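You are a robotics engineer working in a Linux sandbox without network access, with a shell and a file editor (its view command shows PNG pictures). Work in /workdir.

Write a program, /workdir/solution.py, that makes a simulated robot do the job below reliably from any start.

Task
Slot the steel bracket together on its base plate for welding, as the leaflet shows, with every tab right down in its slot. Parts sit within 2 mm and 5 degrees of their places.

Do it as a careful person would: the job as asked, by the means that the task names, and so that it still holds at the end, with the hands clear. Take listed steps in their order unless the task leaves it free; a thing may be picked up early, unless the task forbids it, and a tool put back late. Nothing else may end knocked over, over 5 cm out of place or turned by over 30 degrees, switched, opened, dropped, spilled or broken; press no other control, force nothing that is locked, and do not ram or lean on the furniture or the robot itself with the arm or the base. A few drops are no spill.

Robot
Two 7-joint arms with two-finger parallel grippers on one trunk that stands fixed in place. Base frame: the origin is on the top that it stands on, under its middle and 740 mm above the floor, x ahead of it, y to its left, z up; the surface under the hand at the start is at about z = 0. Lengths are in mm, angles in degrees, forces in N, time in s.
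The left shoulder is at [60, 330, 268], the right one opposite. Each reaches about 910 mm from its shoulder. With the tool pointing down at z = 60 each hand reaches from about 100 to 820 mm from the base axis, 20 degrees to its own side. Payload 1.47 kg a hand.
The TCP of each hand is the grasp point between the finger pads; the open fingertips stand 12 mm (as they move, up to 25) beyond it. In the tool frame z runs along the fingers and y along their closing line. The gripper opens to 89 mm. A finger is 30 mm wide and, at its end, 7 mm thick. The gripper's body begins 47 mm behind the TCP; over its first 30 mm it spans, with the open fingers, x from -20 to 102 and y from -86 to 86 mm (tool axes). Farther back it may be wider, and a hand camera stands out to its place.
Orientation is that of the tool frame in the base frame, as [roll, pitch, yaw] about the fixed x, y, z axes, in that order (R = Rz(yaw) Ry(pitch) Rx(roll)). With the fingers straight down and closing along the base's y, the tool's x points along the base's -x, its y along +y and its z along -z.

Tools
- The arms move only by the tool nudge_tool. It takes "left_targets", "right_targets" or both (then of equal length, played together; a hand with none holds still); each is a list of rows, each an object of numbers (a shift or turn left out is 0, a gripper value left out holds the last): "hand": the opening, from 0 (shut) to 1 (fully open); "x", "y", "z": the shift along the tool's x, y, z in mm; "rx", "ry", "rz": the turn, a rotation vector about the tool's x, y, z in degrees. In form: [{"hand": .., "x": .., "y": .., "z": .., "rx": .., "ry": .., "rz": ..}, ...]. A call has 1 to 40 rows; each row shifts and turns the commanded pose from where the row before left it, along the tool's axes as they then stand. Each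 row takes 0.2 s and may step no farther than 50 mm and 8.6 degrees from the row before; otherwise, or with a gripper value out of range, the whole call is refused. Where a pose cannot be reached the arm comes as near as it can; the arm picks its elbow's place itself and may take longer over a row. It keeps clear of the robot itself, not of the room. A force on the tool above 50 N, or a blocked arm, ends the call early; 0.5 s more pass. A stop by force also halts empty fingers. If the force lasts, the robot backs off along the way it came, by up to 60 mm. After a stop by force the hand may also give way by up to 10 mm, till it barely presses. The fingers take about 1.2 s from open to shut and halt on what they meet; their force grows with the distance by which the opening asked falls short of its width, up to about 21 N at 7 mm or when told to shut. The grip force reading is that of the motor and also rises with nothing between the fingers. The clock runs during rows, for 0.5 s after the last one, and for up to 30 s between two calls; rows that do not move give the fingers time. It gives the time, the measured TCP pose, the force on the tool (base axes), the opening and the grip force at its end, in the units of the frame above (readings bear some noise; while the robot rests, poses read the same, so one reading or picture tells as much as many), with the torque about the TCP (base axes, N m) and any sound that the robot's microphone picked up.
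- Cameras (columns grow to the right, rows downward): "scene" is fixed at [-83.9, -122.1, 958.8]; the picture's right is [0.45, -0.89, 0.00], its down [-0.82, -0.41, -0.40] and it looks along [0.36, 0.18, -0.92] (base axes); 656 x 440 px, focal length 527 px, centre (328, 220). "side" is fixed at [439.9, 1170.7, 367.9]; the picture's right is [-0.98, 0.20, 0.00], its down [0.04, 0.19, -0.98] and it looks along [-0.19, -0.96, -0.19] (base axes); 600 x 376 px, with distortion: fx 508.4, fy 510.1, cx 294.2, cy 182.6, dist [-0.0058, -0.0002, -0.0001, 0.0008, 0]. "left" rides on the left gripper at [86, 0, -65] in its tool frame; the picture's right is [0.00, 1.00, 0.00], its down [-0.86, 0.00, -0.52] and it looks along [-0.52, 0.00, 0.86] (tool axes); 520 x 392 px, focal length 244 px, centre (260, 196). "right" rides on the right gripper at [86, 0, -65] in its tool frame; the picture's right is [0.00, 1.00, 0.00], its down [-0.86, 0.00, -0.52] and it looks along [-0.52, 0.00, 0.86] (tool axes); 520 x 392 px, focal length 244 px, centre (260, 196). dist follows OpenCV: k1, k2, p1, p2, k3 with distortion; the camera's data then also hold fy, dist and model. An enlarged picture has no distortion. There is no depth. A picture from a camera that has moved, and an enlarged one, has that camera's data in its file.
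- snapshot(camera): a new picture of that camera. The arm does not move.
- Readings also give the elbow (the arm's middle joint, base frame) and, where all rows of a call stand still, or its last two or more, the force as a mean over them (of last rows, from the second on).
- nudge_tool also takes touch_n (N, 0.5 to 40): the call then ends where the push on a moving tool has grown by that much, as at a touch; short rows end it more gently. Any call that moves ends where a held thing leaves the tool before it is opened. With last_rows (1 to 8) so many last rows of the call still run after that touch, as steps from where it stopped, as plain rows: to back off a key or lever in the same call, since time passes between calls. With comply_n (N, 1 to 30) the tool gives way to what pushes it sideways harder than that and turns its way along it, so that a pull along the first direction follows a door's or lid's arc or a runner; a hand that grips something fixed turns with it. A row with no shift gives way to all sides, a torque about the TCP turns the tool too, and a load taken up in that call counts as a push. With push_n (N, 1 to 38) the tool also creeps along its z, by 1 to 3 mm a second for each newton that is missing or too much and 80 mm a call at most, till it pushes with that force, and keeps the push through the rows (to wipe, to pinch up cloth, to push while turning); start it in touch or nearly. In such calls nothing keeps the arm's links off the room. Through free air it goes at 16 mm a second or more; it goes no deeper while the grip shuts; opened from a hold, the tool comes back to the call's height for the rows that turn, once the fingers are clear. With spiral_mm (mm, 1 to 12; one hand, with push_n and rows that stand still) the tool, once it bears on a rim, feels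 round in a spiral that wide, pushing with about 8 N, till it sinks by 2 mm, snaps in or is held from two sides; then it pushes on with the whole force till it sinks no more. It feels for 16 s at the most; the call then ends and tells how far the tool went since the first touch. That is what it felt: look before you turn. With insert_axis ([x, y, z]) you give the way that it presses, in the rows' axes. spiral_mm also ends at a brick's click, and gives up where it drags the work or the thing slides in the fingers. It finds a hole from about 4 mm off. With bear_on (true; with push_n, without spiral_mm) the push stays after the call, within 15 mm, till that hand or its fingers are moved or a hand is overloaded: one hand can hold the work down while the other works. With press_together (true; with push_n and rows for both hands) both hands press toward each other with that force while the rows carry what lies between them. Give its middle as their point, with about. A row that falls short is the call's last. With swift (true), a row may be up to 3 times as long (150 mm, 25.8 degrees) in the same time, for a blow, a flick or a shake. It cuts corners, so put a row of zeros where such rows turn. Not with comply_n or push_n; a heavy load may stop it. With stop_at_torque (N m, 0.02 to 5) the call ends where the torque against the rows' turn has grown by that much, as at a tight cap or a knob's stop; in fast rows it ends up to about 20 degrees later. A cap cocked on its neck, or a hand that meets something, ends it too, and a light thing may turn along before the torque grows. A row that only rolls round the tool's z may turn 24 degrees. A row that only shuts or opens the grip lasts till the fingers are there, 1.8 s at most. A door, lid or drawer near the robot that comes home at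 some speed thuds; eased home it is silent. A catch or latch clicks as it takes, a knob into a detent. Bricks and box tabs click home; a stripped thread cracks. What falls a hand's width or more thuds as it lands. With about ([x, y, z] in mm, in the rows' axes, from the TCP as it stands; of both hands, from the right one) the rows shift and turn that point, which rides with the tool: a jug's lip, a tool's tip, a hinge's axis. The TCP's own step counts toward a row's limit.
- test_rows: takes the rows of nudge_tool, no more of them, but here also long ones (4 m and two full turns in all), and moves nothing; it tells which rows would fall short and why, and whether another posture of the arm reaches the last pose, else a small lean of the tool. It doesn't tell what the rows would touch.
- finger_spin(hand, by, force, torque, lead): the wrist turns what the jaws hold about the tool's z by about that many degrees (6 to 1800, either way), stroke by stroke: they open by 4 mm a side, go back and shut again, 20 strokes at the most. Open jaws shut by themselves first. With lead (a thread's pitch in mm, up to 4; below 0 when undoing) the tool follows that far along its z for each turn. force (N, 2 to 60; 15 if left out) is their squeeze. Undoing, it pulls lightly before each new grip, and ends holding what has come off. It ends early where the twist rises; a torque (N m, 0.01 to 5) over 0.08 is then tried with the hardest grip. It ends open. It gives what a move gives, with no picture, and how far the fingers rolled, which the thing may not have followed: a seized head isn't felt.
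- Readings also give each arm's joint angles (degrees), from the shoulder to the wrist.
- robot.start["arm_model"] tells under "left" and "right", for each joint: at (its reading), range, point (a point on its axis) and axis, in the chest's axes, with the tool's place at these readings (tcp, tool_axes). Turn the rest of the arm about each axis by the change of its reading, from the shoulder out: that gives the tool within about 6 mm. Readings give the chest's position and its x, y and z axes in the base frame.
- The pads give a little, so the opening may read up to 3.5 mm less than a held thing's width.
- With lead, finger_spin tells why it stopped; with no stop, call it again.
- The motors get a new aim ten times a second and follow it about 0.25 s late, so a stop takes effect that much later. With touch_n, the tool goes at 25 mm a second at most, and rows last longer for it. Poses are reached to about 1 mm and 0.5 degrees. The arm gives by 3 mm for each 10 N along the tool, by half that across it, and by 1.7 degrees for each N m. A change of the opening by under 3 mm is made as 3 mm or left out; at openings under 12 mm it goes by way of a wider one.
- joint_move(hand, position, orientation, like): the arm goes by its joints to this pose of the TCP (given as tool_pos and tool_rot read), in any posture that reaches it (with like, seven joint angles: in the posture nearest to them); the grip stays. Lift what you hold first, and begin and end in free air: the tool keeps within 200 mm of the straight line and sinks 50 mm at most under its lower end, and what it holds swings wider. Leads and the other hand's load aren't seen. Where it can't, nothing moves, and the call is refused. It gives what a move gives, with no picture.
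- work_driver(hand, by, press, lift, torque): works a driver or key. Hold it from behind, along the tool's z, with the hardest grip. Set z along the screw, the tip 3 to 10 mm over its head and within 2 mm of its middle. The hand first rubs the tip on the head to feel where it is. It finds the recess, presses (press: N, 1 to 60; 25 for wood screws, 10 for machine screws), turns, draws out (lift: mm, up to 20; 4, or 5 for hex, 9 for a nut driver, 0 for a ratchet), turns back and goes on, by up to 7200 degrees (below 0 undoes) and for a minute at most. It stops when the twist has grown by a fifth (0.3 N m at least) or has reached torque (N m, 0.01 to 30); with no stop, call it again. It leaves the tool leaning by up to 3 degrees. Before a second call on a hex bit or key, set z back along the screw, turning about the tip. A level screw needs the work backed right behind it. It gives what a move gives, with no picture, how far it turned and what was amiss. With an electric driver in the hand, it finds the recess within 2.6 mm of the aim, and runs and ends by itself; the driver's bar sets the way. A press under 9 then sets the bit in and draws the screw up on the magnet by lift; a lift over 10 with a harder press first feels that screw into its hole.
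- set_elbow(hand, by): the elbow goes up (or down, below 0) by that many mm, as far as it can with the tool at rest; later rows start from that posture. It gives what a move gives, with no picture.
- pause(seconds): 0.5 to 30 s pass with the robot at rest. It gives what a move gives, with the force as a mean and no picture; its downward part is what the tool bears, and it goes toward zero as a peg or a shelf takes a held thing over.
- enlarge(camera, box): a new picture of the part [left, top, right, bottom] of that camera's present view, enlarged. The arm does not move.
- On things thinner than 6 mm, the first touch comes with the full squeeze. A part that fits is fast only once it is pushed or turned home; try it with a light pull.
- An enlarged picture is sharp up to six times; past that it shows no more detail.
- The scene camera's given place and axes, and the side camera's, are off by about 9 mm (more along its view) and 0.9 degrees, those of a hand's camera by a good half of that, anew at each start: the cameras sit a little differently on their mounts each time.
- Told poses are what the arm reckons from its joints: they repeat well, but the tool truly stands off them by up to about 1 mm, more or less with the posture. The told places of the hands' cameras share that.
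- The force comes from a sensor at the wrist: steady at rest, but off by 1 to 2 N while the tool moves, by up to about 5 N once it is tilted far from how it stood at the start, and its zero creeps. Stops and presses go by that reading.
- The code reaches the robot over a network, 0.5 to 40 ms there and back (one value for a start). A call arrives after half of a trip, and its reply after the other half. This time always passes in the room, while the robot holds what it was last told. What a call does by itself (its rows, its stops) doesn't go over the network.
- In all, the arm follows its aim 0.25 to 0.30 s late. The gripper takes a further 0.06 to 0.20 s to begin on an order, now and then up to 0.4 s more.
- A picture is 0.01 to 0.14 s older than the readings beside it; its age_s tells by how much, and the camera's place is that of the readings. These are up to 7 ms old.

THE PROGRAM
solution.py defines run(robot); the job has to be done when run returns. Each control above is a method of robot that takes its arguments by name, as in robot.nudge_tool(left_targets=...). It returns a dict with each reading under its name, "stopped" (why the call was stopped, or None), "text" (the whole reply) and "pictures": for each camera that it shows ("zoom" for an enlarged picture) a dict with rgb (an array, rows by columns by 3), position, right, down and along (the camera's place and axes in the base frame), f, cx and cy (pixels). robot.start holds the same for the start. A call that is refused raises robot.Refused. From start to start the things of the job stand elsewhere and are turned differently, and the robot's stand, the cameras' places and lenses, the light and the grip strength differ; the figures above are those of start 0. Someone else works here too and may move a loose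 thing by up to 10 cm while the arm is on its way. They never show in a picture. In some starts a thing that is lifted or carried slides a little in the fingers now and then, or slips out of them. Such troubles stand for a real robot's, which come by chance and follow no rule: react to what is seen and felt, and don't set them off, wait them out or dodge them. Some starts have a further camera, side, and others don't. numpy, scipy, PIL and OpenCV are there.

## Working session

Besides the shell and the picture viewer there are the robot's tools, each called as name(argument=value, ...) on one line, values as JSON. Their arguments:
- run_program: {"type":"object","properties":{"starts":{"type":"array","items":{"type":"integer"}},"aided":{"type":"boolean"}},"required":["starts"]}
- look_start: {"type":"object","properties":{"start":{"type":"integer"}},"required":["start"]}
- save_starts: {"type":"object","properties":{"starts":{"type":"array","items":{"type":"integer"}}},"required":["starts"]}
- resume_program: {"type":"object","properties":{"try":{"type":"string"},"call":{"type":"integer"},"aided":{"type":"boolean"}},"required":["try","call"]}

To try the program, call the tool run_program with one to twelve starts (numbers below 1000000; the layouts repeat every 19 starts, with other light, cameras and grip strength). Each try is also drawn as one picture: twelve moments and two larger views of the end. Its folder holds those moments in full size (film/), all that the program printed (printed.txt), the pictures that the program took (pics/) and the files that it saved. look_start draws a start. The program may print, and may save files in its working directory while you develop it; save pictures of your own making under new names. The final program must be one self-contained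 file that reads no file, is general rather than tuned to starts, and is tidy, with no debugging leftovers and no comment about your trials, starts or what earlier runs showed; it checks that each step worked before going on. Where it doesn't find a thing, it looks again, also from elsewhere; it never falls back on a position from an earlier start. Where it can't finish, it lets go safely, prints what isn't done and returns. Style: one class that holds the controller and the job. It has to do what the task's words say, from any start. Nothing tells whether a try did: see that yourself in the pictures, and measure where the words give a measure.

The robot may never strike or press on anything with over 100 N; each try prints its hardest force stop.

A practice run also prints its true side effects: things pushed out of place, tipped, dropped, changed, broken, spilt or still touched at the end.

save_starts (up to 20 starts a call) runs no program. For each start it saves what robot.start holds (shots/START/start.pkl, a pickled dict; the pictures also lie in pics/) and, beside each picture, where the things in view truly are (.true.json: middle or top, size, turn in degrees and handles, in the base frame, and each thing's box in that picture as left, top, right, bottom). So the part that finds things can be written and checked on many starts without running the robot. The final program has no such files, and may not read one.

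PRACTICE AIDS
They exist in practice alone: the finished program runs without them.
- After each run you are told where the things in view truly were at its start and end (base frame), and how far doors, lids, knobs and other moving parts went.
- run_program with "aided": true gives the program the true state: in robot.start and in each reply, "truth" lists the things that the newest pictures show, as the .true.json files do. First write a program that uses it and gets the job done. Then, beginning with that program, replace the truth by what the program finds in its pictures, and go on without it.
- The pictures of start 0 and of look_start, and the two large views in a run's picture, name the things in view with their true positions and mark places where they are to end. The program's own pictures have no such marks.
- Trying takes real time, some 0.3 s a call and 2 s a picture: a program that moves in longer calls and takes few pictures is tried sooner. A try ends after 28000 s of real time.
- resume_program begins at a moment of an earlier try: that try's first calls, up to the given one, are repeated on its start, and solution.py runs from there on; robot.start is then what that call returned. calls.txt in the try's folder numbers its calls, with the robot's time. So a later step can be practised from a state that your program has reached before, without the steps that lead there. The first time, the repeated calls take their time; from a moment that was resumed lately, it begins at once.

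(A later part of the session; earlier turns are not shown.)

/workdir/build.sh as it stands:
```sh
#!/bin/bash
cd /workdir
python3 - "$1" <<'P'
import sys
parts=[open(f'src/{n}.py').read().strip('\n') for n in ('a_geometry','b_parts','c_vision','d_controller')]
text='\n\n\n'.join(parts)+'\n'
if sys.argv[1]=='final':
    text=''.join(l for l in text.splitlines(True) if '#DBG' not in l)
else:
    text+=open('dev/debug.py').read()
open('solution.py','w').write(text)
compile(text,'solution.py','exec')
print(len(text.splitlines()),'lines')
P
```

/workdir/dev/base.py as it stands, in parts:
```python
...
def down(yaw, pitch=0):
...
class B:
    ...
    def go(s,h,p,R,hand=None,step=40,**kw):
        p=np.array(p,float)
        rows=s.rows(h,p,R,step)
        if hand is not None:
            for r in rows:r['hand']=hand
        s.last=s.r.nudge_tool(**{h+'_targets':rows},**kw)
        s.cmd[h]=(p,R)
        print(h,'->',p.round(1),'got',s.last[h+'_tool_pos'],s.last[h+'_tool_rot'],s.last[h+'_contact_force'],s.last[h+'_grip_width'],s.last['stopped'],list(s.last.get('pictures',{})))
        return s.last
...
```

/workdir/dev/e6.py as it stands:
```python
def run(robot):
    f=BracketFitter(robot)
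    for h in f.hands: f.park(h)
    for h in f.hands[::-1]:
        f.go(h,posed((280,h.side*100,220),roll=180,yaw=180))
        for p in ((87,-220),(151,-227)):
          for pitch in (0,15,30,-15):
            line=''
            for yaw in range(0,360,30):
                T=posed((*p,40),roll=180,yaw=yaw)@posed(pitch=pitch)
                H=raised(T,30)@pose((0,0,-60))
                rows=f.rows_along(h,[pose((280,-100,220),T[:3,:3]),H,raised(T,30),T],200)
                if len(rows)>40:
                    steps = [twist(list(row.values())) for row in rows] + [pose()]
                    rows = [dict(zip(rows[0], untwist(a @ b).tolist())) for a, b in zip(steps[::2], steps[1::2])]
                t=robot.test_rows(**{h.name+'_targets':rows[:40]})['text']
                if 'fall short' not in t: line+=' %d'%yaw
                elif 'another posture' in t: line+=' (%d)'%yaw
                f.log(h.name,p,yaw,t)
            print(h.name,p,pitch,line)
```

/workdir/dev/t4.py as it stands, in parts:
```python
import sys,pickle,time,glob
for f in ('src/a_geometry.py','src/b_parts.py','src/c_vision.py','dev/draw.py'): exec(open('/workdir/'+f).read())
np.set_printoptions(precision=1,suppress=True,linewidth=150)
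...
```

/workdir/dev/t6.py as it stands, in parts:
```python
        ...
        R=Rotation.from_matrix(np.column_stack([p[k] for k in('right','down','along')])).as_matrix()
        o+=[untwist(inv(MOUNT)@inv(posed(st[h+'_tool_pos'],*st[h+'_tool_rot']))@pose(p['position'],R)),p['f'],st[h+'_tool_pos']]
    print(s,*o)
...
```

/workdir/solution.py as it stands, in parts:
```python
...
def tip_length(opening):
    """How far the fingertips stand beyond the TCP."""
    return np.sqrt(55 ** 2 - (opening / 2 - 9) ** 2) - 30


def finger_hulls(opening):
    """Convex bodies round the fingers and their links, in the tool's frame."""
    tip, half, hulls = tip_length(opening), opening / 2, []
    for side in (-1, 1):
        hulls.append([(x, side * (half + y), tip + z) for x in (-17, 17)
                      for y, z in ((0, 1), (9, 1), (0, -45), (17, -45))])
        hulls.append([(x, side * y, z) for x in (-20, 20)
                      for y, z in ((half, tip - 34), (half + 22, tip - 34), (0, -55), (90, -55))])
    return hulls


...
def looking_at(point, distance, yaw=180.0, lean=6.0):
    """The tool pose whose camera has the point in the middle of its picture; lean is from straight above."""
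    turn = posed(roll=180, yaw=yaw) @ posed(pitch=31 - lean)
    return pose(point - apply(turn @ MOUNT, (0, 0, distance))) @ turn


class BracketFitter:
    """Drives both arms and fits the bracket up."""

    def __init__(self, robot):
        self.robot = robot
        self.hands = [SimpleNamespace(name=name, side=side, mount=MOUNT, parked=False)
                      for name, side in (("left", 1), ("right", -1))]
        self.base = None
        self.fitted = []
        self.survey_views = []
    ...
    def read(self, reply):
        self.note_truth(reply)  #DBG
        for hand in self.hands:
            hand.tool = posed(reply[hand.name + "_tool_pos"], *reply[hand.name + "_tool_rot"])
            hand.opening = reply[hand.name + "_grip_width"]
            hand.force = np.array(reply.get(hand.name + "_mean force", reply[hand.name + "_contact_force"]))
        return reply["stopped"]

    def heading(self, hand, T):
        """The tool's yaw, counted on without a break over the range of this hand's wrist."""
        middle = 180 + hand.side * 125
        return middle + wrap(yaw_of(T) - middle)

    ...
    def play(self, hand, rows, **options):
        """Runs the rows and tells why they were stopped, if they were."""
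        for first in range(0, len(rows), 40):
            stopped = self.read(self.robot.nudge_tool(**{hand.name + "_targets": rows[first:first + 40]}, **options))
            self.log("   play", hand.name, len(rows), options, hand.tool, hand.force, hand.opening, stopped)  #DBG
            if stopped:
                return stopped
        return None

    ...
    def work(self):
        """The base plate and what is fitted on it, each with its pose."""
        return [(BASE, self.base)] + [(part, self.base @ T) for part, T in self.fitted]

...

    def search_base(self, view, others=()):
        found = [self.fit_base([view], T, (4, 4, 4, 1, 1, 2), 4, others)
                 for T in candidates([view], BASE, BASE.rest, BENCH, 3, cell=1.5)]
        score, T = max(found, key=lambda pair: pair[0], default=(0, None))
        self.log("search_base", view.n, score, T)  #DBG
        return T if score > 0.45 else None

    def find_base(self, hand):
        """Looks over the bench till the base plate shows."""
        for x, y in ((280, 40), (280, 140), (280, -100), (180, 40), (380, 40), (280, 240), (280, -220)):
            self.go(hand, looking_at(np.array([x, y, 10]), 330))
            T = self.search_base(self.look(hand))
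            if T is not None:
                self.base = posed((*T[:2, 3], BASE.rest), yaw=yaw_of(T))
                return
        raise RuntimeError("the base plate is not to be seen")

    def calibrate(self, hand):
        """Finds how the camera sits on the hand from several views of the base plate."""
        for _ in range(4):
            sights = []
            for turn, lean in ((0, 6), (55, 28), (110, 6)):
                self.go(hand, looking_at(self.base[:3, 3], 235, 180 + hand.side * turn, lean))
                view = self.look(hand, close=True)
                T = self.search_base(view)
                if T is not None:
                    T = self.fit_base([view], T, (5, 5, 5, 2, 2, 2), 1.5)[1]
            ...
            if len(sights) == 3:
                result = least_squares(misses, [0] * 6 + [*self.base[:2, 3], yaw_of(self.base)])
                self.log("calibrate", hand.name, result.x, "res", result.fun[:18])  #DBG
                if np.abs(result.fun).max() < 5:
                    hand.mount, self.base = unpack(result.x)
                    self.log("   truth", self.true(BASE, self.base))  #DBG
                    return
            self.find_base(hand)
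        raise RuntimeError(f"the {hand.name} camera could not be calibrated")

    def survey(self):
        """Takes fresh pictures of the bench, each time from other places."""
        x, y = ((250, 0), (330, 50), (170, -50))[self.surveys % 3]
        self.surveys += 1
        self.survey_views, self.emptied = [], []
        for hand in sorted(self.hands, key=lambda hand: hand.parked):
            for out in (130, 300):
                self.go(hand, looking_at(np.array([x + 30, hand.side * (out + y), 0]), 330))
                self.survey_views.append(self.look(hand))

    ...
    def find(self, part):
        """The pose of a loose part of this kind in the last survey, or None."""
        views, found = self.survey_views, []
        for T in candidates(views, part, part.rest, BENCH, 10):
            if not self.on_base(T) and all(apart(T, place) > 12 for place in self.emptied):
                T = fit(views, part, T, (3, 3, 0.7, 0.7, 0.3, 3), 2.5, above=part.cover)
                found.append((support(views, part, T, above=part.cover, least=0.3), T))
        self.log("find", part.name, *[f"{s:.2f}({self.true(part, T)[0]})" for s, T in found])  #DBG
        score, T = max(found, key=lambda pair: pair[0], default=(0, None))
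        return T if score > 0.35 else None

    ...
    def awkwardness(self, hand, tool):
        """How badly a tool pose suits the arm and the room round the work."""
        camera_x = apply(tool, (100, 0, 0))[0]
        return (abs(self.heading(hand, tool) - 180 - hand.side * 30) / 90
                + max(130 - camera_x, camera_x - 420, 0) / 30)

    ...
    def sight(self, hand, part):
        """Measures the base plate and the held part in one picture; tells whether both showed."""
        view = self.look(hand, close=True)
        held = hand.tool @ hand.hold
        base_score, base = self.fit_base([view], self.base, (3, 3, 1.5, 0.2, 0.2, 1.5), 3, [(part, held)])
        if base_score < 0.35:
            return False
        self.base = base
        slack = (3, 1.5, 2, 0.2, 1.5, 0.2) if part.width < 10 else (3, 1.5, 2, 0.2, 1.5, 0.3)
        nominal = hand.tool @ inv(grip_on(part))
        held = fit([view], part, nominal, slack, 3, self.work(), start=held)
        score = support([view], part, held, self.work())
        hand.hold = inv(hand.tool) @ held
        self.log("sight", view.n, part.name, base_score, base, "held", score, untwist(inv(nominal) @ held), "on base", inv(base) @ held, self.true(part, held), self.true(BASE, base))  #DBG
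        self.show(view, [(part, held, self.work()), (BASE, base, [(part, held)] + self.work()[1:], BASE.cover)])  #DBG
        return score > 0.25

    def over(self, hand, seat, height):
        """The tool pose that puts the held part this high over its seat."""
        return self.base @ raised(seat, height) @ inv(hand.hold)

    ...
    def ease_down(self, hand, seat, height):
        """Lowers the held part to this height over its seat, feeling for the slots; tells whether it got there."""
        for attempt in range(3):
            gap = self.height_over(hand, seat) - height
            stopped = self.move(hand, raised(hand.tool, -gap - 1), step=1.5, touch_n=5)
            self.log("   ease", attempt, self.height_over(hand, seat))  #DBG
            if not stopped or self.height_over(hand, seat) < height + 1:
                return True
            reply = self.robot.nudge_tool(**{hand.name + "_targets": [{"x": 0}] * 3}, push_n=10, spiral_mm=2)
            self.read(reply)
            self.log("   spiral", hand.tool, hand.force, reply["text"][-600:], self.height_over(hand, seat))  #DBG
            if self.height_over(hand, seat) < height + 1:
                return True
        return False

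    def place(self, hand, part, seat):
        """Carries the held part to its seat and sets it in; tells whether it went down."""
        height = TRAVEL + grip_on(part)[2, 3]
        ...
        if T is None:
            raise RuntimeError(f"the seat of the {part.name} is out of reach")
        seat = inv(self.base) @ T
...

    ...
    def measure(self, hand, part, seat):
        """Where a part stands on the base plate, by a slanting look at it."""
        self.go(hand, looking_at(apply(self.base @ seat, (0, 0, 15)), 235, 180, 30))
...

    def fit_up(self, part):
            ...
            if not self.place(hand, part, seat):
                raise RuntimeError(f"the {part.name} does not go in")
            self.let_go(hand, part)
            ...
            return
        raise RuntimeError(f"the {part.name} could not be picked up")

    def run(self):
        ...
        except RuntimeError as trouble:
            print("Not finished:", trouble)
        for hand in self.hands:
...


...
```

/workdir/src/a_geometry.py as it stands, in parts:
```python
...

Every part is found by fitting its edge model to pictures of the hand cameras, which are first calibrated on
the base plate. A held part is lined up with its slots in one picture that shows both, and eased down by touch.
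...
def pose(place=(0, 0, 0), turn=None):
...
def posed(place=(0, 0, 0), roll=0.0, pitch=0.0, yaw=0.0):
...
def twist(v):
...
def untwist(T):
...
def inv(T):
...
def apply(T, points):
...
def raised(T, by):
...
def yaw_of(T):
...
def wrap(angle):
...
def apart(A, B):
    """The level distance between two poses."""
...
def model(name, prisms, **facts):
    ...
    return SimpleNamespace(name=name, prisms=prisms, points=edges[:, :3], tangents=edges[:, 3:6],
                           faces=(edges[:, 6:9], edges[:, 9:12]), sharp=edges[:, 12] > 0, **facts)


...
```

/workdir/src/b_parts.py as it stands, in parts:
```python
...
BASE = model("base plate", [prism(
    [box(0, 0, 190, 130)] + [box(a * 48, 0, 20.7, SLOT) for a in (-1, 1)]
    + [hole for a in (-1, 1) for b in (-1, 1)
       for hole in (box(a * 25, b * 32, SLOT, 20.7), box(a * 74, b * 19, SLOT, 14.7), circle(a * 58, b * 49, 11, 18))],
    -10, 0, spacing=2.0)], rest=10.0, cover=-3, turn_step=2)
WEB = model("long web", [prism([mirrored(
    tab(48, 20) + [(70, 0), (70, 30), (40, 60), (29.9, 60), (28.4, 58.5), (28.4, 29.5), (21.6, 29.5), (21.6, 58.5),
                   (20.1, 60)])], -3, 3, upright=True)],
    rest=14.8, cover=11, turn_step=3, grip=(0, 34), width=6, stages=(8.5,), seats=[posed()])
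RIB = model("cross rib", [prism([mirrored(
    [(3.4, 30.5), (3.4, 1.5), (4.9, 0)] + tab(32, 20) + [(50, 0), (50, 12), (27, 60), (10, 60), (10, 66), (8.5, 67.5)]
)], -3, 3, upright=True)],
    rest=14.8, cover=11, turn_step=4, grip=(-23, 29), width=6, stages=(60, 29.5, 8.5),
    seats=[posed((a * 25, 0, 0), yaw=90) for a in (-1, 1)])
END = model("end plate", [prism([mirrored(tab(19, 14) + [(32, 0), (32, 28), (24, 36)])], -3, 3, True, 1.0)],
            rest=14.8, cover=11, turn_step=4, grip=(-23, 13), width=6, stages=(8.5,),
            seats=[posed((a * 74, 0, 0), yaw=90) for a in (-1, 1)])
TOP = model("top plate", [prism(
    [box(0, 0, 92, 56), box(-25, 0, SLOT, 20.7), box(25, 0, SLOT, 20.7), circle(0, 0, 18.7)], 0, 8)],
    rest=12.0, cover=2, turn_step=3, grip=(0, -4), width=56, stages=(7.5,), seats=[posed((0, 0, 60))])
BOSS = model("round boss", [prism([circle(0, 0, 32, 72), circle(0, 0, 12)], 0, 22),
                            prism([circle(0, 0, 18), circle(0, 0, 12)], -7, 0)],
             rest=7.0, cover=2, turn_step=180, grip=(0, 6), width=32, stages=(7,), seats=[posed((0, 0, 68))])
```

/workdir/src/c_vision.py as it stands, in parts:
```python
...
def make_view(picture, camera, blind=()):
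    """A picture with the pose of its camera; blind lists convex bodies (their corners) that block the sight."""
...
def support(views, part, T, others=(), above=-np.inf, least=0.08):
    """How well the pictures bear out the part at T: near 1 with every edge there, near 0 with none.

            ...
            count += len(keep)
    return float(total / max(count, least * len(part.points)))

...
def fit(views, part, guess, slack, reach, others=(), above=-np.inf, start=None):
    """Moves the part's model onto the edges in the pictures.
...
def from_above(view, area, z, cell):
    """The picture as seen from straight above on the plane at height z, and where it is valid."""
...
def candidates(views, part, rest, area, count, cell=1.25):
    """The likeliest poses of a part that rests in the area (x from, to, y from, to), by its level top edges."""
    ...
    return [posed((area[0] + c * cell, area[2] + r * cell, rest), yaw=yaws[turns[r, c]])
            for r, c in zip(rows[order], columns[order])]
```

```bash
cd /workdir; python3 - <<'E'
c=open('src/c_vision.py').read()
c=c.replace("max(count, least * len(part.points))","max(count, least * part.sharp.sum())")
c+='''def clutter_round(view, place, radius=130, cell=3):
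    """Places round a spot of the bench where the picture shows something other than the bare top."""
    area = (place[0] - radius, place[0] + radius, place[1] - radius, place[1] + radius)
    rgb, valid = from_above(view, area, 18, cell)
    hue = rgb / (rgb.sum(2, keepdims=True) + 30)
    whole = view.rgb[view.clear > 0]
    bare = np.median(whole / (whole.sum(1, keepdims=True) + 30), 0)
    rows, columns = np.nonzero((np.linalg.norm(hue - bare, axis=2) > 0.07) & (valid > 0))
    return np.c_[area[0] + columns * cell, area[2] + rows * cell, np.full(len(rows), 18)]
'''
c=c.replace("\n\n\ndef clutter_round","\n\ndef clutter_round").replace("order])]\n\ndef clutter","order])]\n\n\ndef clutter")
open('src/c_vision.py','w').write(c)
E
tail -16 src/c_vision.py | head -8
cat > src/d_controller.py <<'E'
# ---------------------------------------------------------------- the robot

MOUNT = pose((86, 0, -65), np.array([[0, 1, 0], [-0.8559, 0, -0.5171], [-0.5171, 0, 0.8559]]).T)
BETWEEN_FINGERS = [70, 24, 450, 310]
BENCH = (30, 520, -440, 460)
TRAVEL = 105
STILL = {"x": 0}
PARTS = (WEB, RIB, END, TOP, BOSS)


def tip_length(opening):
    """How far the fingertips stand beyond the TCP."""
    return np.sqrt(55 ** 2 - (opening / 2 - 9) ** 2) - 30


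def finger_hulls(opening):
    """Convex bodies round the fingers and their links, in the tool's frame."""
    tip, half, hulls = tip_length(opening), opening / 2, []
    for side in (-1, 1):
        hulls.append([(x, side * (half + y), tip + z) for x in (-17, 17)
                      for y, z in ((0, 1), (9, 1), (0, -45), (17, -45))])
        hulls.append([(x, side * y, z) for x in (-20, 20)
                      for y, z in ((half, tip - 34), (half + 22, tip - 34), (0, -55), (90, -55))])
    return hulls


def grip_on(part, pitch=0.0):
    """The tool's pose in the frame of the part that it holds; pitch leans it about the closing line."""
    tips = posed((part.grip[0], 0, part.grip[1] + abs(pitch) / 10), roll=180) @ posed(pitch=pitch)
    return tips @ pose((0, 0, -tip_length(part.width)))


def turns_of(part):
    """The turns about its upright axis that leave a part the same."""
    return [posed(yaw=yaw) for yaw in range(0, 360, 15 if part is BOSS else 180)]


def looking_at(point, distance, yaw=180.0, lean=6.0):
    """The tool pose whose camera has the point in the middle of its picture; lean is from straight above."""
    turn = posed(roll=180, yaw=yaw) @ posed(pitch=31 - lean)
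    return pose(np.array(point) - apply(turn @ MOUNT, (0, 0, distance))) @ turn


def as_row(step):
    return dict(zip(("x", "y", "z", "rx", "ry", "rz"), untwist(step).tolist()))


class BracketFitter:
    """Drives both arms and fits the bracket up."""

    def __init__(self, robot):
        self.robot = robot
        self.hands = [SimpleNamespace(name=name, side=side, mount=MOUNT, parked=False)
                      for name, side in (("left", 1), ("right", -1))]
        self.base = None
        self.fitted = []
        self.survey_views = []
        self.emptied = []
        self.surveys = 0
        self.read(robot.start)

    # ------------------------------------------------------------ moving

    def read(self, reply):
        self.note_truth(reply)  #DBG
        for hand in self.hands:
            hand.tool = posed(reply[hand.name + "_tool_pos"], *reply[hand.name + "_tool_rot"])
            hand.opening = reply[hand.name + "_grip_width"]
            hand.force = np.array(reply.get(hand.name + "_mean force", reply[hand.name + "_contact_force"]))
        return reply["stopped"]

    def heading(self, hand, T):
        """The tool's yaw, counted on without a break over the range of this hand's wrist."""
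        middle = 180 + hand.side * 125
        return middle + wrap(yaw_of(T) - middle)

    def steps_along(self, hand, path, step):
        """Short steps that lead from where the tool is through the poses of the path."""
        steps, here = [], hand.tool
        for goal in path:
            start, turn = here, self.heading(hand, goal) - self.heading(hand, here)
            if abs(wrap(turn)) < 15 and apart(start, goal) < 50:
                turn = wrap(turn)
            lean = untwist(inv(posed(yaw=turn) @ start) @ goal)[3:]
            shift = goal[:3, 3] - start[:3, 3]
            count = int(max(np.linalg.norm(shift) / step, (abs(turn) + np.linalg.norm(lean)) / 8)) + 1
            for share in np.arange(1, count + 1) / count:
                turned = posed(yaw=share * turn) @ start @ twist([0, 0, 0, *(share * lean)])
                there = pose(start[:3, 3] + share * shift, turned[:3, :3])
                steps.append(inv(here) @ there)
                here = there
        return steps

    def play(self, hand, rows, **options):
        """Runs the rows and tells why they were stopped, if they were."""
        for first in range(0, len(rows), 40):
            reply = self.robot.nudge_tool(**{hand.name + "_targets": rows[first:first + 40]}, **options)
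            stopped = self.read(reply)
            self.log("   play", hand.name, len(rows), options, hand.tool, hand.force, hand.opening, stopped)  #DBG
            if stopped:
                return stopped
        return None

    def move(self, hand, *path, step=35, **options):
        hand.parked = False
        return self.play(hand, [as_row(s) for s in self.steps_along(hand, path, step)] + [STILL] * 2, **options)

    def can_reach(self, hand, path):
        steps = self.steps_along(hand, path, 100)
        while len(steps) > 40:
            steps = [a @ b for a, b in zip(steps[::2], steps[1::2] + [pose()])]
        text = self.robot.test_rows(**{hand.name + "_targets": [as_row(s) for s in steps]})["text"]
        return "fall short" not in text

    def routes(self, hand, goal, height):
        """Ways to the goal at the height of travel: straight across, or turning over the middle of the bench."""
        up, over = (raised(T, max(height - T[2, 3], 0)) for T in (hand.tool, goal))
        middle = (280, hand.side * 100, 220)
        return [up, over, goal], [up, pose(middle, up[:3, :3]), pose(middle, goal[:3, :3]), goal]

    def plan(self, hand, goal, onward=(), height=TRAVEL + 40):
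        """A way to the goal that is in reach along with the poses that follow it, or None."""
        self.make_room(hand)
        return next((way for way in self.routes(hand, goal, height) if self.can_reach(hand, [*way, *onward])), None)

    def go(self, hand, goal, height=TRAVEL + 40):
        way = self.plan(hand, goal, height=height)
        if way is None: self.log("   no way", hand.name, goal)  #DBG
        return self.move(hand, *(way or self.routes(hand, goal, height)[0]))

    def make_room(self, hand):
        for other in self.hands:
            if other is not hand:
                self.park(other)

    def park(self, hand):
        if not hand.parked:
            self.move(hand, *self.routes(hand, posed((300, hand.side * 450, 300), roll=180, yaw=180), 230)[0])
            hand.parked = True

    def set_opening(self, hand, opening):
        self.play(hand, [{"hand": min(opening / 88.0, 1.0)}] + [STILL] * 3)

    def press(self, hand, force, **options):
        """Bears straight down with this force."""
        return self.play(hand, [STILL] * 5, push_n=force, insert_axis=(-hand.tool[2, :3]).tolist(), **options)

    # ------------------------------------------------------------ looking

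    def look(self, hand, window=None):
        """A view of the hand's camera, enlarged to the window if there is one."""
        if window is None:
            reply = self.robot.snapshot(camera=hand.name)
            picture = reply["pictures"][hand.name]
        else:
            reply = self.robot.enlarge(camera=hand.name, box=window)
            picture = reply["pictures"]["zoom"]
        self.note_truth(reply)  #DBG
        view = make_view(picture, hand.tool @ hand.mount, [apply(hand.tool, h) for h in finger_hulls(hand.opening)])
        self.keep(view, picture, hand)  #DBG
        return view

    def look_closely(self, hand, T, radius):
        """An enlarged view of what lies within the radius of T."""
        picture = self.robot.start["pictures"][hand.name]
        size = np.array(picture["rgb"].shape[1::-1])
        seen = apply(inv(hand.tool @ hand.mount), T[:3, 3])
        half = size * min(picture["f"] * radius / seen[2] / size[1], 0.5)
        middle = np.clip(size / 2 + picture["f"] * seen[:2] / seen[2], half, size - half)
        return self.look(hand, np.r_[middle - half, middle + half].round().astype(int).tolist())

    def work(self):
        """The base plate and what is fitted on it, each with its pose."""
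        return [(BASE, self.base)] + [(part, self.base @ T) for part, T in self.fitted]

    def fit_base(self, view, guess, slack, reach, others=()):
        """How well the picture bears out the base plate near the guess, and its pose there."""
        def around(T):
            return [*others, *((part, T @ seat) for part, seat in self.fitted)]

        if self.base is not None and abs(wrap(yaw_of(guess) - yaw_of(self.base))) > 90:
            guess = guess @ posed(yaw=180)
        T = fit([view], BASE, guess, slack, reach, around(guess), BASE.cover)
        return support([view], BASE, T, around(T), BASE.cover), T

    def search_base(self, view, others=()):
        found = [self.fit_base(view, T, (4, 4, 4, 1, 1, 2), 4, others)
                 for T in candidates([view], BASE, BASE.rest, BENCH, 3, cell=1.5)]
        score, T = max(found, key=lambda pair: pair[0], default=(0, None))
        self.log("search_base", view.n, score, T)  #DBG
        return T if score > 0.45 else None

    def find_base(self, hand):
        """Looks over the bench till the base plate shows."""
        for x, y in ((280, 40), (280, 140), (280, -100), (200, 40), (350, 40), (280, 240), (280, -220)):
            self.go(hand, looking_at((x, y, 10), 330))
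            T = self.search_base(self.look(hand))
            if T is not None:
                self.base = posed((*T[:2, 3], BASE.rest), yaw=yaw_of(T))
                return
        raise RuntimeError("the base plate is not to be seen")

    def calibrate(self, hand):
        """Finds how the camera sits on the hand from several views of the base plate."""
        def unpack(v):
            return MOUNT @ twist(v[:6]), posed((*v[6:8], BASE.rest), yaw=v[8])

        def misses(v):
            mount, base = unpack(v)
            errors = [untwist(inv(base) @ tool @ mount @ seen) / np.repeat([0.5, 0.15], 3) for tool, seen in sights]
            return np.concatenate([*errors, v[:6] / np.repeat([6, 0.7], 3)])

        for _ in range(4):
            sights = []
            for turn, lean in ((0, 6), (55, 28), (110, 6)):
                self.go(hand, looking_at(self.base[:3, 3], 235, 180 + hand.side * turn, lean))
                view = self.look_closely(hand, self.base, 120)
                T = self.search_base(view)
                if T is not None:
                    T = self.fit_base(view, T, (5, 5, 5, 2, 2, 2), 1.5)[1]
                    self.show(view, [(BASE, T, (), BASE.cover)])  #DBG
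                    sights.append((hand.tool, inv(view.camera) @ T))
            if len(sights) == 3:
                result = least_squares(misses, [0] * 6 + [*self.base[:2, 3], yaw_of(self.base)])
                self.log("calibrate", hand.name, result.x, "res", np.abs(result.fun).max())  #DBG
                if np.abs(result.fun).max() < 4:
                    hand.mount, self.base = unpack(result.x)
                    return
            self.find_base(hand)
        raise RuntimeError(f"the {hand.name} camera could not be calibrated")

    def survey(self):
        """Takes fresh pictures of the bench, each time from other places."""
        x, y = ((270, 0), (200, -40), (340, 40))[self.surveys % 3]
        self.surveys += 1
        self.survey_views, self.emptied = [], []
        for hand in sorted(self.hands, key=lambda hand: hand.parked):
            for out in (120, 280):
                self.go(hand, looking_at((x, hand.side * (out + y), 0), 330))
                self.survey_views.append(self.look(hand))

    def on_base(self, T):
        return bool(np.all(np.abs(apply(inv(self.base), T[:3, 3])[:2]) < (95, 65)))

    def spot(self, part):
        """Where the last survey seems to show loose parts of this kind, the likeliest first."""
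        views, found = self.survey_views, []
        for T in candidates(views, part, part.rest, BENCH, 6):
            if not self.on_base(T) and all(apart(T, place) > 12 for place in self.emptied):
                T = fit(views, part, T, (3, 3, 0.7, 0.7, 0.3, 3), 2.5, above=part.cover)
                found.append((support(views, part, T, above=part.cover, least=0.4), T))
        self.log("spot", part.name, *[f"{s:.2f}({self.true(part, T)[0]})" for s, T in found])  #DBG
        return [T for score, T in sorted(found, key=lambda pair: -pair[0]) if score > 0.3][:3]

    def confirm(self, hand, part, T):
        """The pose of a loose part by a close look from where the hand is, or None if it is not at T."""
        view = self.look_closely(hand, T @ pose((0, 0, part.far / 2)), part.radius + 10)
        T = fit([view], part, T, (3, 3, 0.3, 0.4, 0.2, 2), 3, above=part.cover)
        score = support([view], part, T, above=part.cover)
        self.log("confirm", view.n, part.name, score, T, self.true(part, T))  #DBG
        self.show(view, [(part, T, (), part.cover)])  #DBG
        return posed((*T[:2, 3], part.rest), yaw=yaw_of(T)) if score > 0.55 else None

    def find(self, part):
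        """The hand on the side of a loose part of this kind, and the part's pose."""
        for _ in range(4):
            for T in self.spot(part):
                hand = self.hands[int(T[1, 3] < 0)]
                self.go(hand, looking_at((np.clip(T[0, 3], 210, 350), np.clip(T[1, 3], -280, 280) * 0.85, 0), 300))
                T = self.confirm(hand, part, T)
                if T is not None:
                    return hand, T
            self.survey()
        raise RuntimeError(f"no {part.name} is to be seen")

    # ------------------------------------------------------------ picking up

    def awkwardness(self, hand, tool):
        """How badly a tool pose suits the arm and the room round the work."""
        camera_x = apply(tool, (100, 0, 0))[0]
        return (abs(self.heading(hand, tool) - 180 - hand.side * 30) / 90
                + max(130 - camera_x, camera_x - 420, 0) / 30)

    def choose_grip(self, hand, part, T):
        """The easiest grip in reach: the part's pose as the hand takes it, the grip, and the way to hover over it."""
        clutter = clutter_round(self.look(hand), T[:3, 3]) if part is BOSS else np.zeros((0, 3))

        def cost(option):
            turned, pitch = option
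            x, y, _ = np.abs(apply(inv(turned), clutter) - (0, 0, 0)).T
            ahead = apply(inv(turned), clutter)[:, 0]
            under_fingers = np.sum((x < 22) & (y > 22) & (y < 40))
            under_body = np.sum((ahead > -30) & (ahead < 110) & (y < 90))
            return (self.awkwardness(hand, turned @ grip_on(part, pitch)) + abs(pitch) / 12
                    + under_fingers / 2 + under_body / (500 if pitch >= 0 else 150))

        pitches = (0, 15, -15, 28, -22) if part is BOSS else (0,)
        for turned, pitch in sorted(((T @ turn, pitch) for turn in turns_of(part) for pitch in pitches), key=cost):
            grip = grip_on(part, pitch)
            way = self.plan(hand, self.approach(turned @ grip, part)[0], self.approach(turned @ grip, part)[1:])
            if way is not None:
                self.log("grip", hand.name, turned @ grip, cost((turned, pitch)))  #DBG
                return turned, grip, way
        return None

    def approach(self, tool, part):
        """The poses that lead down to a grip: along the fingers from the height of travel, then straight down."""
        near = raised(tool, 30)
        return near @ pose((0, 0, min(30 + part.rest + part.grip[1] - TRAVEL, 0))), near, tool

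    def pick(self, hand, part, T, grip):
        """Takes the part at T from the hover over it; tells whether it is in the hand."""
        self.set_opening(hand, part.width + (18 if part.width < 10 else 12))
        T = self.confirm(hand, part, T)
        if T is None:
            return False
        hover, near, at = self.approach(T @ grip, part)
        self.move(hand, hover)
        if not self.move(hand, near, at, step=5, touch_n=6) and self.confirm(hand, part, T) is not None:
            self.set_opening(hand, 0)
            if abs(hand.opening - part.width + 0.5) < 3.5:
                hand.hold = inv(hand.tool) @ T
                hand.hold[1, 3] = 0
                hand.grasp = hand.hold
                self.move(hand, near, hover, raised(hover, TRAVEL - (hover @ hand.hold)[2, 3]), step=8)
                return hand.opening > part.width - 4
            self.set_opening(hand, part.width + 12)
        self.move(hand, raised(hand.tool, 15), hover, step=8)
        return False

    def fetch(self, part):
        """Gets a part of this kind into one of the hands."""
        for _ in range(5):
            nearer, T = self.find(part)
            for hand in sorted(self.hands, key=lambda hand: hand is not nearer):
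                choice = self.choose_grip(hand, part, T)
                if choice is not None:
                    self.move(hand, *choice[2])
                    if self.pick(hand, part, *choice[:2]):
                        self.emptied.append(T)
                        return hand
                    break
            self.survey()
        raise RuntimeError(f"the {part.name} could not be picked up")

    # ------------------------------------------------------------ fitting

    def sight(self, hand, part):
        """Measures the base plate and the held part in one picture; tells whether both showed."""
        view = self.look(hand, BETWEEN_FINGERS)
        held = hand.tool @ hand.hold
        base_score, base = self.fit_base(view, self.base, (3, 3, 1.5, 0.2, 0.2, 1.5), 3, [(part, held)])
        if base_score > 0.4:
            self.base = base
        nominal = hand.tool @ hand.grasp
        held = fit([view], part, nominal, (3, 1.5, 1, 0.2, 0.7, 0.2), 3, self.work(), start=held)
        score = support([view], part, held, self.work())
        hand.hold = inv(hand.tool) @ held
        self.log("sight", view.n, part.name, base_score, base, "held", score, untwist(inv(nominal) @ held), self.true(part, held), self.true(BASE, base))  #DBG
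        self.show(view, [(part, held, self.work()), (BASE, base, [(part, held)] + self.work()[1:], BASE.cover)])  #DBG
        return score > 0.3 and base_score > 0.4

    def over(self, hand, seat, height):
        """The tool pose that puts the held part this high over its seat."""
        return self.base @ raised(seat, height) @ inv(hand.hold)

    def height_over(self, hand, seat):
        return (inv(self.base @ seat) @ hand.tool @ hand.hold)[2, 3]

    def line_up(self, hand, seat, height):
        for _ in range(4):
            miss = untwist(inv(self.base @ raised(seat, height)) @ hand.tool @ hand.hold)
            if np.linalg.norm(miss[:2]) < 0.35 and abs(miss[2]) < 1.2 and np.abs(miss[3:]).max() < 0.3:
                return
            if self.move(hand, self.over(hand, seat, height), step=4, touch_n=5):
                return

    def ease_down(self, hand, seat, height, spiral):
        """Lowers the held part to this height over its seat, feeling for the slots; tells whether it got there."""
        def there():
            self.log("   ease", self.height_over(hand, seat))  #DBG
            return self.height_over(hand, seat) < height + 2

        self.move(hand, raised(hand.tool, height - self.height_over(hand, seat)), step=1.5, touch_n=5)
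        if there():
            return True
        self.press(hand, 7)
        if there():
            return True
        self.press(hand, 10, spiral_mm=spiral)
        return there()

    def place(self, hand, part, seat):
        """Carries the held part to its seat and sets it in; tells whether it went down."""
        height = TRAVEL - hand.hold[2, 3] * hand.tool[2, 2]
        for seat in sorted((seat @ turn for turn in turns_of(part)),
                           key=lambda seat: self.awkwardness(hand, self.over(hand, seat, 0))):
            way = self.plan(hand, self.over(hand, seat, TRAVEL - BASE.rest - seat[2, 3]), [self.over(hand, seat, 0)], height)
            if way is not None:
                break
        else:
            raise RuntimeError(f"the seat of the {part.name} is out of reach")
        self.move(hand, *way)
        if not self.sight(hand, part):
            return False
        for stage, below in zip(part.stages, [*(s + 4 for s in part.stages[1:]), 0]):
            if self.height_over(hand, seat) < below + 2:
                continue
            for turn, spiral in ((0, 2), (0.6, 2), (-0.6, 3), (0, 4)):
                self.move(hand, self.over(hand, seat, stage + 4), step=4, touch_n=5)
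                if not self.sight(hand, part):
                    return False
                self.line_up(hand, seat @ posed(yaw=turn), stage + 2.5)
                if self.ease_down(hand, seat, below, spiral):
                    break
            else:
                return False
        self.press(hand, 10)
        self.log("   pressed", self.height_over(hand, seat))  #DBG
        return True

    def let_go(self, hand, part):
        self.set_opening(hand, part.width + 10)
        self.move(hand, raised(hand.tool, TRAVEL + 45 - hand.tool[2, 3]), step=10, touch_n=6)

    def measure(self, hand, part, seat):
        """Where a part stands on the base plate, by a slanting look at it."""
        self.go(hand, looking_at(apply(self.base @ seat, (0, 0, 15)), 235, 180, 30))
        view = self.look_closely(hand, raised(self.base, 20), 105)
        _, self.base = self.fit_base(view, self.base, (3, 3, 1.5, 0.2, 0.2, 1.5), 3, [(part, self.base @ seat)])
        T = fit([view], part, self.base @ seat, (2, 2, 3, 1, 2, 1), 3, self.work(), 1)
        score = support([view], part, T, self.work(), 1)
        self.log("measure", view.n, part.name, score, untwist(inv(self.base @ seat) @ T), self.true(part, T))  #DBG
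        self.show(view, [(part, T, self.work(), 1), (BASE, self.base, [(part, T)] + self.work()[1:], BASE.cover)])  #DBG
        return inv(self.base) @ T

    def fit_up(self, part):
        hand = self.fetch(part)
        free = [seat for seat in part.seats if all(p is not part or apart(seat, T) > 10 for p, T in self.fitted)]
        seat = max(free, key=lambda seat: hand.side * (self.base @ seat)[1, 3])
        if not self.place(hand, part, seat):
            self.look(hand); self.robot.snapshot(camera="scene")  #DBG
            raise RuntimeError(f"the {part.name} does not go in")
        self.let_go(hand, part)
        self.measure(hand, part, seat)
        self.fitted.append((part, seat))

    def run(self):
        try:
            self.find_base(self.hands[0])
            for hand in self.hands:
                self.calibrate(hand)
            self.survey()
            for part in PARTS:
                for _ in part.seats:
                    self.fit_up(part)
        except RuntimeError as trouble:
            print("Not finished:", trouble)
        for hand in self.hands:
            self.park(hand)


def run(robot):
    BracketFitter(robot).run()
E
python3 - <<'E'
a=open('/workdir/src/a_geometry.py').read()
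a=a.replace("""faces=(edges[:, 6:9], edges[:, 9:12]), sharp=edges[:, 12] > 0, **facts)""","""faces=(edges[:, 6:9], edges[:, 9:12]), sharp=edges[:, 12] > 0, far=edges[:, 2].max(),
                           radius=np.linalg.norm(edges[:, :2], axis=1).max(), **facts)""")
open('/workdir/src/a_geometry.py','w').write(a)
E
./build.sh dev
```

```text
    best, turns = np.max(scores, 0), np.argmax(scores, 0)
    rows, columns = np.nonzero(best == maximum_filter(best, 7))
    order = np.argsort(-best[rows, columns])[:count]
    return [posed((area[0] + c * cell, area[2] + r * cell, rest), yaw=yaws[turns[r, c]])
            for r, c in zip(rows[order], columns[order])]


def clutter_round(view, place, radius=130, cell=3):
864 lines
```

run_program(starts=[0,1,2,3], aided=true)

```text
start 0: the program ran to its end; ended at 416 s after 272 calls; force stops 0; side effects: none; picture: runs/011_start0/film.png
truly, at the start (base frame, mm): slotted base plate middle [199.0, 29.0, 5.0], turned 83.0 degrees; long web middle [260.0, 215.0, 40.0], turned 0.0 degrees; cross rib middle [260.0, 265.0, 44.0], turned 0.0 degrees; end plate middle [260.0, 315.0, 29.0], turned 0.0 degrees; cross rib middle [260.0, -115.0, 44.0], turned 0.0 degrees; end plate middle [260.0, -165.0, 29.0], turned 0.0 degrees; top plate middle [300.0, -247.0, 16.0], turned -6.0 degrees; round boss middle [87.0, -220.0, 15.0], turned 50.0 degrees; leaflet middle [548.0, 167.0, 133.0], turned -88.0 degrees; parts bin middle [600.0, -420.0, 35.0], turned -87.0 degrees; arc screen middle [780.0, 50.0, 194.0], turned 0.0 degrees
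truly, at the end (base frame, mm): slotted base plate middle [199.0, 29.0, 5.0], turned 83.0 degrees; long web middle [199.0, 29.0, 35.0], turned 83.0 degrees; cross rib middle [202.0, 53.0, 39.0], turned -7.0 degrees; end plate middle [209.0, 102.0, 24.0], turned -7.0 degrees; cross rib middle [196.0, 4.0, 39.0], turned -7.0 degrees; end plate middle [190.0, -45.0, 24.0], turned -7.0 degrees; top plate middle [199.0, 29.0, 74.0], turned -98.0 degrees; round boss middle [198.0, 30.0, 86.0], turned 136.0 degrees; parts bin middle [600.0, -420.0, 35.0], turned -87.0 degrees; parts bin middle [600.0, 520.0, 35.0], turned -93.0 degrees; leaflet middle [548.0, 167.0, 133.0], turned -88.0 degrees

start 1: the program ran to its end; ended at 419 s after 253 calls; force stops 0; side effects: none; picture: runs/011_start1/film.png
truly, at the start (base frame, mm): slotted base plate middle [240.0, 79.0, 5.0], turned 162.0 degrees; long web middle [310.0, 265.0, 40.0], turned 0.0 degrees; cross rib middle [310.0, 315.0, 44.0], turned 0.0 degrees; end plate middle [310.0, 365.0, 29.0], turned 0.0 degrees; cross rib middle [310.0, -65.0, 44.0], turned 0.0 degrees; end plate middle [310.0, -115.0, 29.0], turned 0.0 degrees; top plate middle [350.0, -200.0, 16.0], turned 0.0 degrees; round boss middle [431.0, 118.0, 15.0], turned 106.0 degrees; leaflet middle [584.0, 86.0, 133.0], turned -91.0 degrees
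truly, at the end (base frame, mm): slotted base plate middle [240.0, 79.0, 5.0], turned 162.0 degrees; long web middle [240.0, 80.0, 35.0], turned -18.0 degrees; cross rib middle [216.0, 88.0, 39.0], turned 72.0 degrees; end plate middle [170.0, 102.0, 24.0], turned 72.0 degrees; cross rib middle [264.0, 72.0, 39.0], turned -108.0 degrees; end plate middle [310.0, 56.0, 24.0], turned -108.0 degrees; top plate middle [240.0, 79.0, 74.0], turned -18.0 degrees; round boss middle [239.0, 79.0, 86.0], turned 102.0 degrees

start 2: the program ran to its end; ended at 487 s after 288 calls; force stops 0; side effects: none; picture: runs/011_start2/film.png
truly, at the start (base frame, mm): slotted base plate middle [284.0, 95.0, 5.0], turned -91.0 degrees; long web middle [310.0, 265.0, 40.0], turned 0.0 degrees; cross rib middle [310.0, 315.0, 44.0], turned 0.0 degrees; end plate middle [310.0, 365.0, 29.0], turned 0.0 degrees; cross rib middle [310.0, -65.0, 44.0], turned 0.0 degrees; end plate middle [310.0, -115.0, 29.0], turned 0.0 degrees; top plate middle [357.0, -196.0, 16.0], turned -1.0 degrees; round boss middle [121.0, 74.0, 15.0], turned 91.0 degrees; leaflet middle [589.0, 35.0, 133.0], turned -87.0 degrees; parts bin middle [650.0, -370.0, 35.0], turned -87.0 degrees; arc screen middle [830.0, 100.0, 194.0], turned 0.0 degrees
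truly, at the end (base frame, mm): slotted base plate middle [284.0, 94.0, 5.0], turned -91.0 degrees; long web middle [284.0, 94.0, 35.0], turned 89.0 degrees; cross rib middle [284.0, 119.0, 39.0], turned -1.0 degrees; end plate middle [285.0, 168.0, 24.0], turned -1.0 degrees; cross rib middle [283.0, 70.0, 39.0], turned -1.0 degrees; end plate middle [283.0, 21.0, 24.0], turned 0.0 degrees; top plate middle [283.0, 95.0, 74.0], turned -91.0 degrees; round boss middle [284.0, 95.0, 86.0], turned 31.0 degrees

start 3: the program ran to its end; ended at 422 s after 278 calls; force stops 0; side effects: none; picture: runs/011_start3/film.png
truly, at the start (base frame, mm): slotted base plate middle [310.0, 112.0, 5.0], turned 124.0 degrees; long web middle [310.0, 265.0, 40.0], turned 0.0 degrees; cross rib middle [310.0, 315.0, 44.0], turned 0.0 degrees; end plate middle [310.0, 365.0, 29.0], turned 0.0 degrees; cross rib middle [310.0, -65.0, 44.0], turned 0.0 degrees; end plate middle [310.0, -115.0, 29.0], turned 0.0 degrees; top plate middle [359.0, -201.0, 16.0], turned -1.0 degrees; round boss middle [159.0, -216.0, 15.0], turned -166.0 degrees; leaflet middle [577.0, 41.0, 133.0], turned -83.0 degrees; parts bin middle [650.0, 570.0, 35.0], turned -93.0 degrees; arc screen middle [830.0, 100.0, 194.0], turned 0.0 degrees
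truly, at the end (base frame, mm): slotted base plate middle [310.0, 112.0, 5.0], turned 124.0 degrees; long web middle [310.0, 113.0, 35.0], turned 124.0 degrees; cross rib middle [296.0, 133.0, 39.0], turned 34.0 degrees; end plate middle [268.0, 173.0, 24.0], turned 34.0 degrees; cross rib middle [324.0, 92.0, 39.0], turned 35.0 degrees; end plate middle [352.0, 52.0, 24.0], turned 35.0 degrees; top plate middle [309.0, 113.0, 74.0], turned -56.0 degrees; round boss middle [309.0, 113.0, 86.0], turned -116.0 degrees
```

```bash
cd /workdir; cat > dev/summ.py <<'E'
import sys,re,glob
for d in sorted(sum((glob.glob(f'/workdir/runs/{a}*') for a in sys.argv[1:]),[]),key=lambda d:(d.split('_')[0],int(d.split('start')[-1]))):
    try: L=open(d+'/log.txt').read().splitlines()
    except OSError: print(d,'no log'); continue
    conf=[float(re.search(r' (-?\d\.\d\d) \[',l).group(1)) for l in L if ' confirm ' in l]
    sb=[float(re.search(r' (-?\d\.\d\d) \[',l).group(1)) for l in L if ' sight ' in l]
    sh=[float(re.search(r'held (-?\d\.\d\d)',l).group(1)) for l in L if ' sight ' in l]
    stops=[l for l in L if ' play ' in l and not l.endswith('None')]
    odd=[l for l in stops if 'as much as was asked' not in l]
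    print(d.split('/')[-1],'confirm',sorted(conf)[:3],'base',sorted(sb)[:2],'held',sorted(sh)[:3],'touches',len(stops)-len(odd),'spirals',sum('spiral_mm' in l for l in L),'noway',sum('no way' in l for l in L),'cal',[l.split()[-1] for l in L if ' calibrate ' in l])
    for l in odd+[l for l in L if 'SOUND' in l or 'EVENT' in l]: print('     ',re.sub(r"\{.*\}","",l)[:230])
E
python3 dev/summ.py 011; grep -h "measure\|grip " runs/011_start[0-3]/log.txt | cut -c1-150
```

```text
011_start0 confirm [0.71, 0.72, 0.74] base [0.75, 0.76] held [0.6, 0.61, 0.66] touches 3 spirals 1 noway 0 cal ['0.68', '0.65']
      402    play right 5  [194.   35.1 107.7 180.   14.9 127.5] [ 0.39 -1.3   5.54] 31.70 stopped in row 5 (right hand): it sank and bears again, or is held from two sides; the commanded pose is now the measured one
011_start1 confirm [0.77, 0.77, 0.79] base [0.81, 0.84] held [0.65, 0.67, 0.73] touches 3 spirals 0 noway 0 cal ['0.79', '0.41']
011_start2 confirm [0.73, 0.76, 0.8] base [0.74, 0.75] held [0.68, 0.68, 0.75] touches 3 spirals 1 noway 0 cal ['0.69', '0.76']
      410    play left 15  [121.3  73.  135.3 180.    0.2 -74.2] [-0.08  0.08  0.4 ] 0.00 stopped in row 15 (left hand): the held thing left the tool; the commanded pose is now the measured one
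      474    play left 5  [ 283.3   95.4  108.8 -180.    -0.7 -150.9] [0.37 0.91 6.76] 32.00 stopped in row 5 (left hand): it sank and bears again, or is held from two sides; the commanded pose is now the measured one
011_start3 confirm [0.77, 0.78, 0.79] base [0.76, 0.78] held [0.67, 0.69, 0.7] touches 3 spirals 1 noway 0 cal ['0.86', '2.09']
      163    play left 5  [ 313.   146.    63.7 -179.2    1.3 -145.4] [-0.56  2.85  4.65] 6.10 stopped in row 5 (left hand): it sank and bears again, or is held from two sides; the commanded pose is now the measured one
64 grip left [ 259.38  215.21   73.47 -180.      0.   -179.69] 0.33
106 measure 17 long web 0.76 [-0.38 -0.44 -0.66 -0.51 -0.16  0.28] (0, array([ 0.03,  0.74, -0.07]), 0.3, 0)
116 grip right [ 282.99 -115.28   68.47  180.      0.   -179.92] 0.33
166 measure 25 cross rib 0.78 [-2.12 -0.57 -2.76 -0.18 -0.05 -0.17] (3, array([ 1.97, -0.48, -2.21]), -0.5, 0)
176 grip left [ 282.45  265.2    68.47  180.      0.   -179.9 ] 0.33
227 measure 33 cross rib 0.75 [ 0.47  0.05 -0.08 -0.01 -0.64  0.26] (1, array([-1.41,  0.61,  0.05]), 0.3, 0)
236 grip right [ 283.04 -165.19   52.47  180.      0.    179.9 ] 0.33
273 measure 39 end plate 0.84 [ 0.7  -0.28  1.25  0.03 -0.73  0.2 ] (1, array([-1.22,  0.34,  1.22]), -0.0, 0)
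281 grip left [ 282.42  315.31   52.47  180.      0.   -179.44] 0.33
320 measure 45 end plate 0.86 [ 1.12 -0.89  0.72 -1.22 -1.51  0.81] (2, array([-2.05,  1.11,  0.62]), 0.8, 0)
328 grip right [ 300.53 -247.31   29.61  180.      0.    174.16] 0.27
366 measure 51 top plate 0.75 [ 0.84 -0.35 -0.34 -0.09  0.42 -0.26] (0, array([-0.56,  0.08, -0.3 ]), -0.5, 0)
370 grip right [  91.3  -215.47   38.22  180.     15.     44.86] 2.89
402    play right 5 {'push_n': 10, 'insert_axis': [0.26723837607825685, 1.249000902703301e-16, 0.9636304532086232], 'spiral_mm': 2} [194.   35.1 107.7
412 measure 58 round boss 0.91 [ 0.95  0.71 -0.78 -0.02  0.12 -0.01] (1, array([ 0.41, -0.66, -1.53]), -53.2, 0)
64 grip left [309.8  264.85  73.47 180.     0.   179.74] 0.34
100 measure 17 long web 0.74 [-1.28 -0.69 -1.55 -0.22  0.51 -0.01] (1, array([ 0.66, -0.05, -0.86]), -0.4, 0)
105 grip left [333.01 314.87  68.47 180.     0.   179.94] 0.33
161 measure 25 cross rib 0.77 [ 0.35  0.8  -0.57  0.46  0.07 -0.03] (0, array([ 0.43, -0.19,  0.13]), -0.5, 0)
171 grip right [332.96 -64.89  68.47 180.     0.   179.9 ] 0.33
230 measure 33 cross rib 0.72 [-0.41 -0.11  0.39  0.59  0.26 -0.48] (1, array([-0.95, -0.06,  1.18]), -0.9, 0)
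233 grip right [ 332.81 -114.83   52.47  180.      0.    179.72] 0.33
275 measure 39 end plate 0.77 [ 0.08 -0.87  0.59 -0.42  0.22 -0.02] (1, array([-1.1 ,  0.47,  0.35]), -0.4, 0)
284 grip left [ 333.17  364.76   52.47 -180.      0.   -179.91] 0.33
326 measure 45 end plate 0.84 [ 0.88  0.4  -0.15  0.04 -0.52 -0.36] (0, array([-0.54,  0.09, -0.36]), -0.8, 0)
335 grip right [ 349.98 -199.98   29.61  180.      0.    179.84] 0.33
371 measure 51 top plate 0.73 [ 0.48 -0.33  0.75  0.58  0.36 -0.18] (1, array([-0.79,  0.12,  1.07]), -0.6, 0)
380 grip left [ 430.75  118.08   37.55 -180.      0.   -149.66] 0.04
415 measure 58 round boss 0.91 [ 0.29  0.63 -1.44 -0.1   0.31  0.01] (1, array([-0.06,  0.79, -1.67]), 59.6, 0)
66 grip left [ 310.24  265.63   73.47  180.      0.   -179.91] 0.33
109 measure 17 long web 0.74 [-0.45 -0.78 -0.49 -0.7  -0.14  0.41] (0, array([0.22, 0.07, 0.21]), 0.8, 0)
119 grip right [ 333.71  -65.46   68.47 -180.      0.   -179.76] 0.34
178 measure 25 cross rib 0.83 [ 0.49 -0.19 -0.1   0.02 -0.38 -0.  ] (1, array([ 0.77, -0.46,  0.51]), 0.5, 0)
188 grip left [ 333.19  315.67   68.47 -180.      0.   -179.85] 0.33
235 measure 33 cross rib 0.81 [ 0.62  0.13  0.66 -0.07 -0.21  0.08] (1, array([-0.37,  0.59,  1.2 ]), 0.5, 0)
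244 grip right [ 333.75 -115.46   52.47  180.      0.   -179.97] 0.33
284 measure 39 end plate 0.88 [ 0.76 -0.55  1.55 -0.52 -0.63  0.33] (1, array([-0.13, -0.22,  1.29]), -0.2, 0)
293 grip left [ 332.71  365.63   52.47 -180.      0.   -179.44] 0.33
334 measure 45 end plate 0.88 [ 2.22  0.2   2.42  0.12 -2.07 -0.08] (3, array([-2.23,  0.82,  2.49]), 0.4, 0)
342 grip right [ 357.19 -196.41   29.61  180.      0.    178.91] 0.32
383 measure 51 top plate 0.74 [ 0.85  0.26  0.01  0.18  0.86 -0.38] (0, array([ 0.23,  0.5 , -0.19]), 0.1, 0)
392 grip left [120.95  74.43  37.55 180.     0.   -74.56] 0.97
410    play left 15 {} [121.3  73.  135.3 180.    0.2 -74.2] [-0.08  0.08  0.4 ] 0.00 stopped in row 15 (left hand): the held thing left the tool; the
434 grip left [113.31  64.23  37.55 180.     0.   -74.61] 0.99
474    play left 5 {'push_n': 10, 'insert_axis': [-0.020942419883356957, 0.0017449455865458608, 0.9997791607221713], 'spiral_mm': 2} [ 283.3   95.4  1
483 measure 66 round boss 0.92 [ 0.36 -0.03 -0.42 -0.18  0.02  0.01] (0, array([-0.17,  0.08, -0.91]), 58.4, 0)
66 grip left [ 309.86  265.16   73.47  180.      0.   -179.82] 0.33
111 measure 17 long web 0.68 [-0.24 -0.1  -0.42 -0.34 -0.01  0.34] (0, array([-0.36,  0.01,  0.37]), -0.1, 0)
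116 grip left [ 332.64  314.98   68.47  180.      0.   -179.84] 0.33
163    play left 5 {'push_n': 10, 'insert_axis': [-0.0, 0.003490651415223637, 0.9999939076577903], 'spiral_mm': 2} [ 313.   146.    63.7 -179.2    1.3
173 measure 25 cross rib 0.73 [-0.64  0.05 -0.44  0.02  0.09 -0.04] (0, array([0.12, 0.47, 0.17]), 0.6, 0)
183 grip right [ 333.14  -65.23   68.47  180.      0.   -179.92] 0.33
240 measure 33 cross rib 0.77 [-0.9   0.35 -0.85  0.23  0.04  0.27] (0, array([ 0.39, -0.36, -0.48]), -0.2, 0)
244 grip right [ 333.12 -114.91   52.47  180.      0.    179.96] 0.33
283 measure 39 end plate 0.86 [-0.02 -0.53  0.31 -0.15 -0.52 -0.43] (0, array([-0.79, -0.21, -0.23]), -0.9, 0)
292 grip left [ 332.43  365.32   52.47 -180.      0.   -179.34] 0.33
329 measure 45 end plate 0.78 [ 0.25  0.54  0.48  0.69 -0.62 -0.42] (0, array([-0.34,  0.11,  0.35]), 0.1, 0)
337 grip right [ 358.63 -200.42   29.61  180.      0.    179.39] 0.33
373 measure 51 top plate 0.79 [ 0.86 -0.03 -0.02  0.21 -0.41  0.06] (0, array([ 0.03, -0.29,  0.12]), 0.6, 0)
376 grip right [ 157.82 -209.73   38.22  180.     15.    104.7 ] 2.17
418 measure 58 round boss 0.92 [ 0.91 -0.31 -0.95 -0.32  0.41 -0.01] (1, array([ 0.61,  0.06, -1.34]), 60.4, 0)
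```

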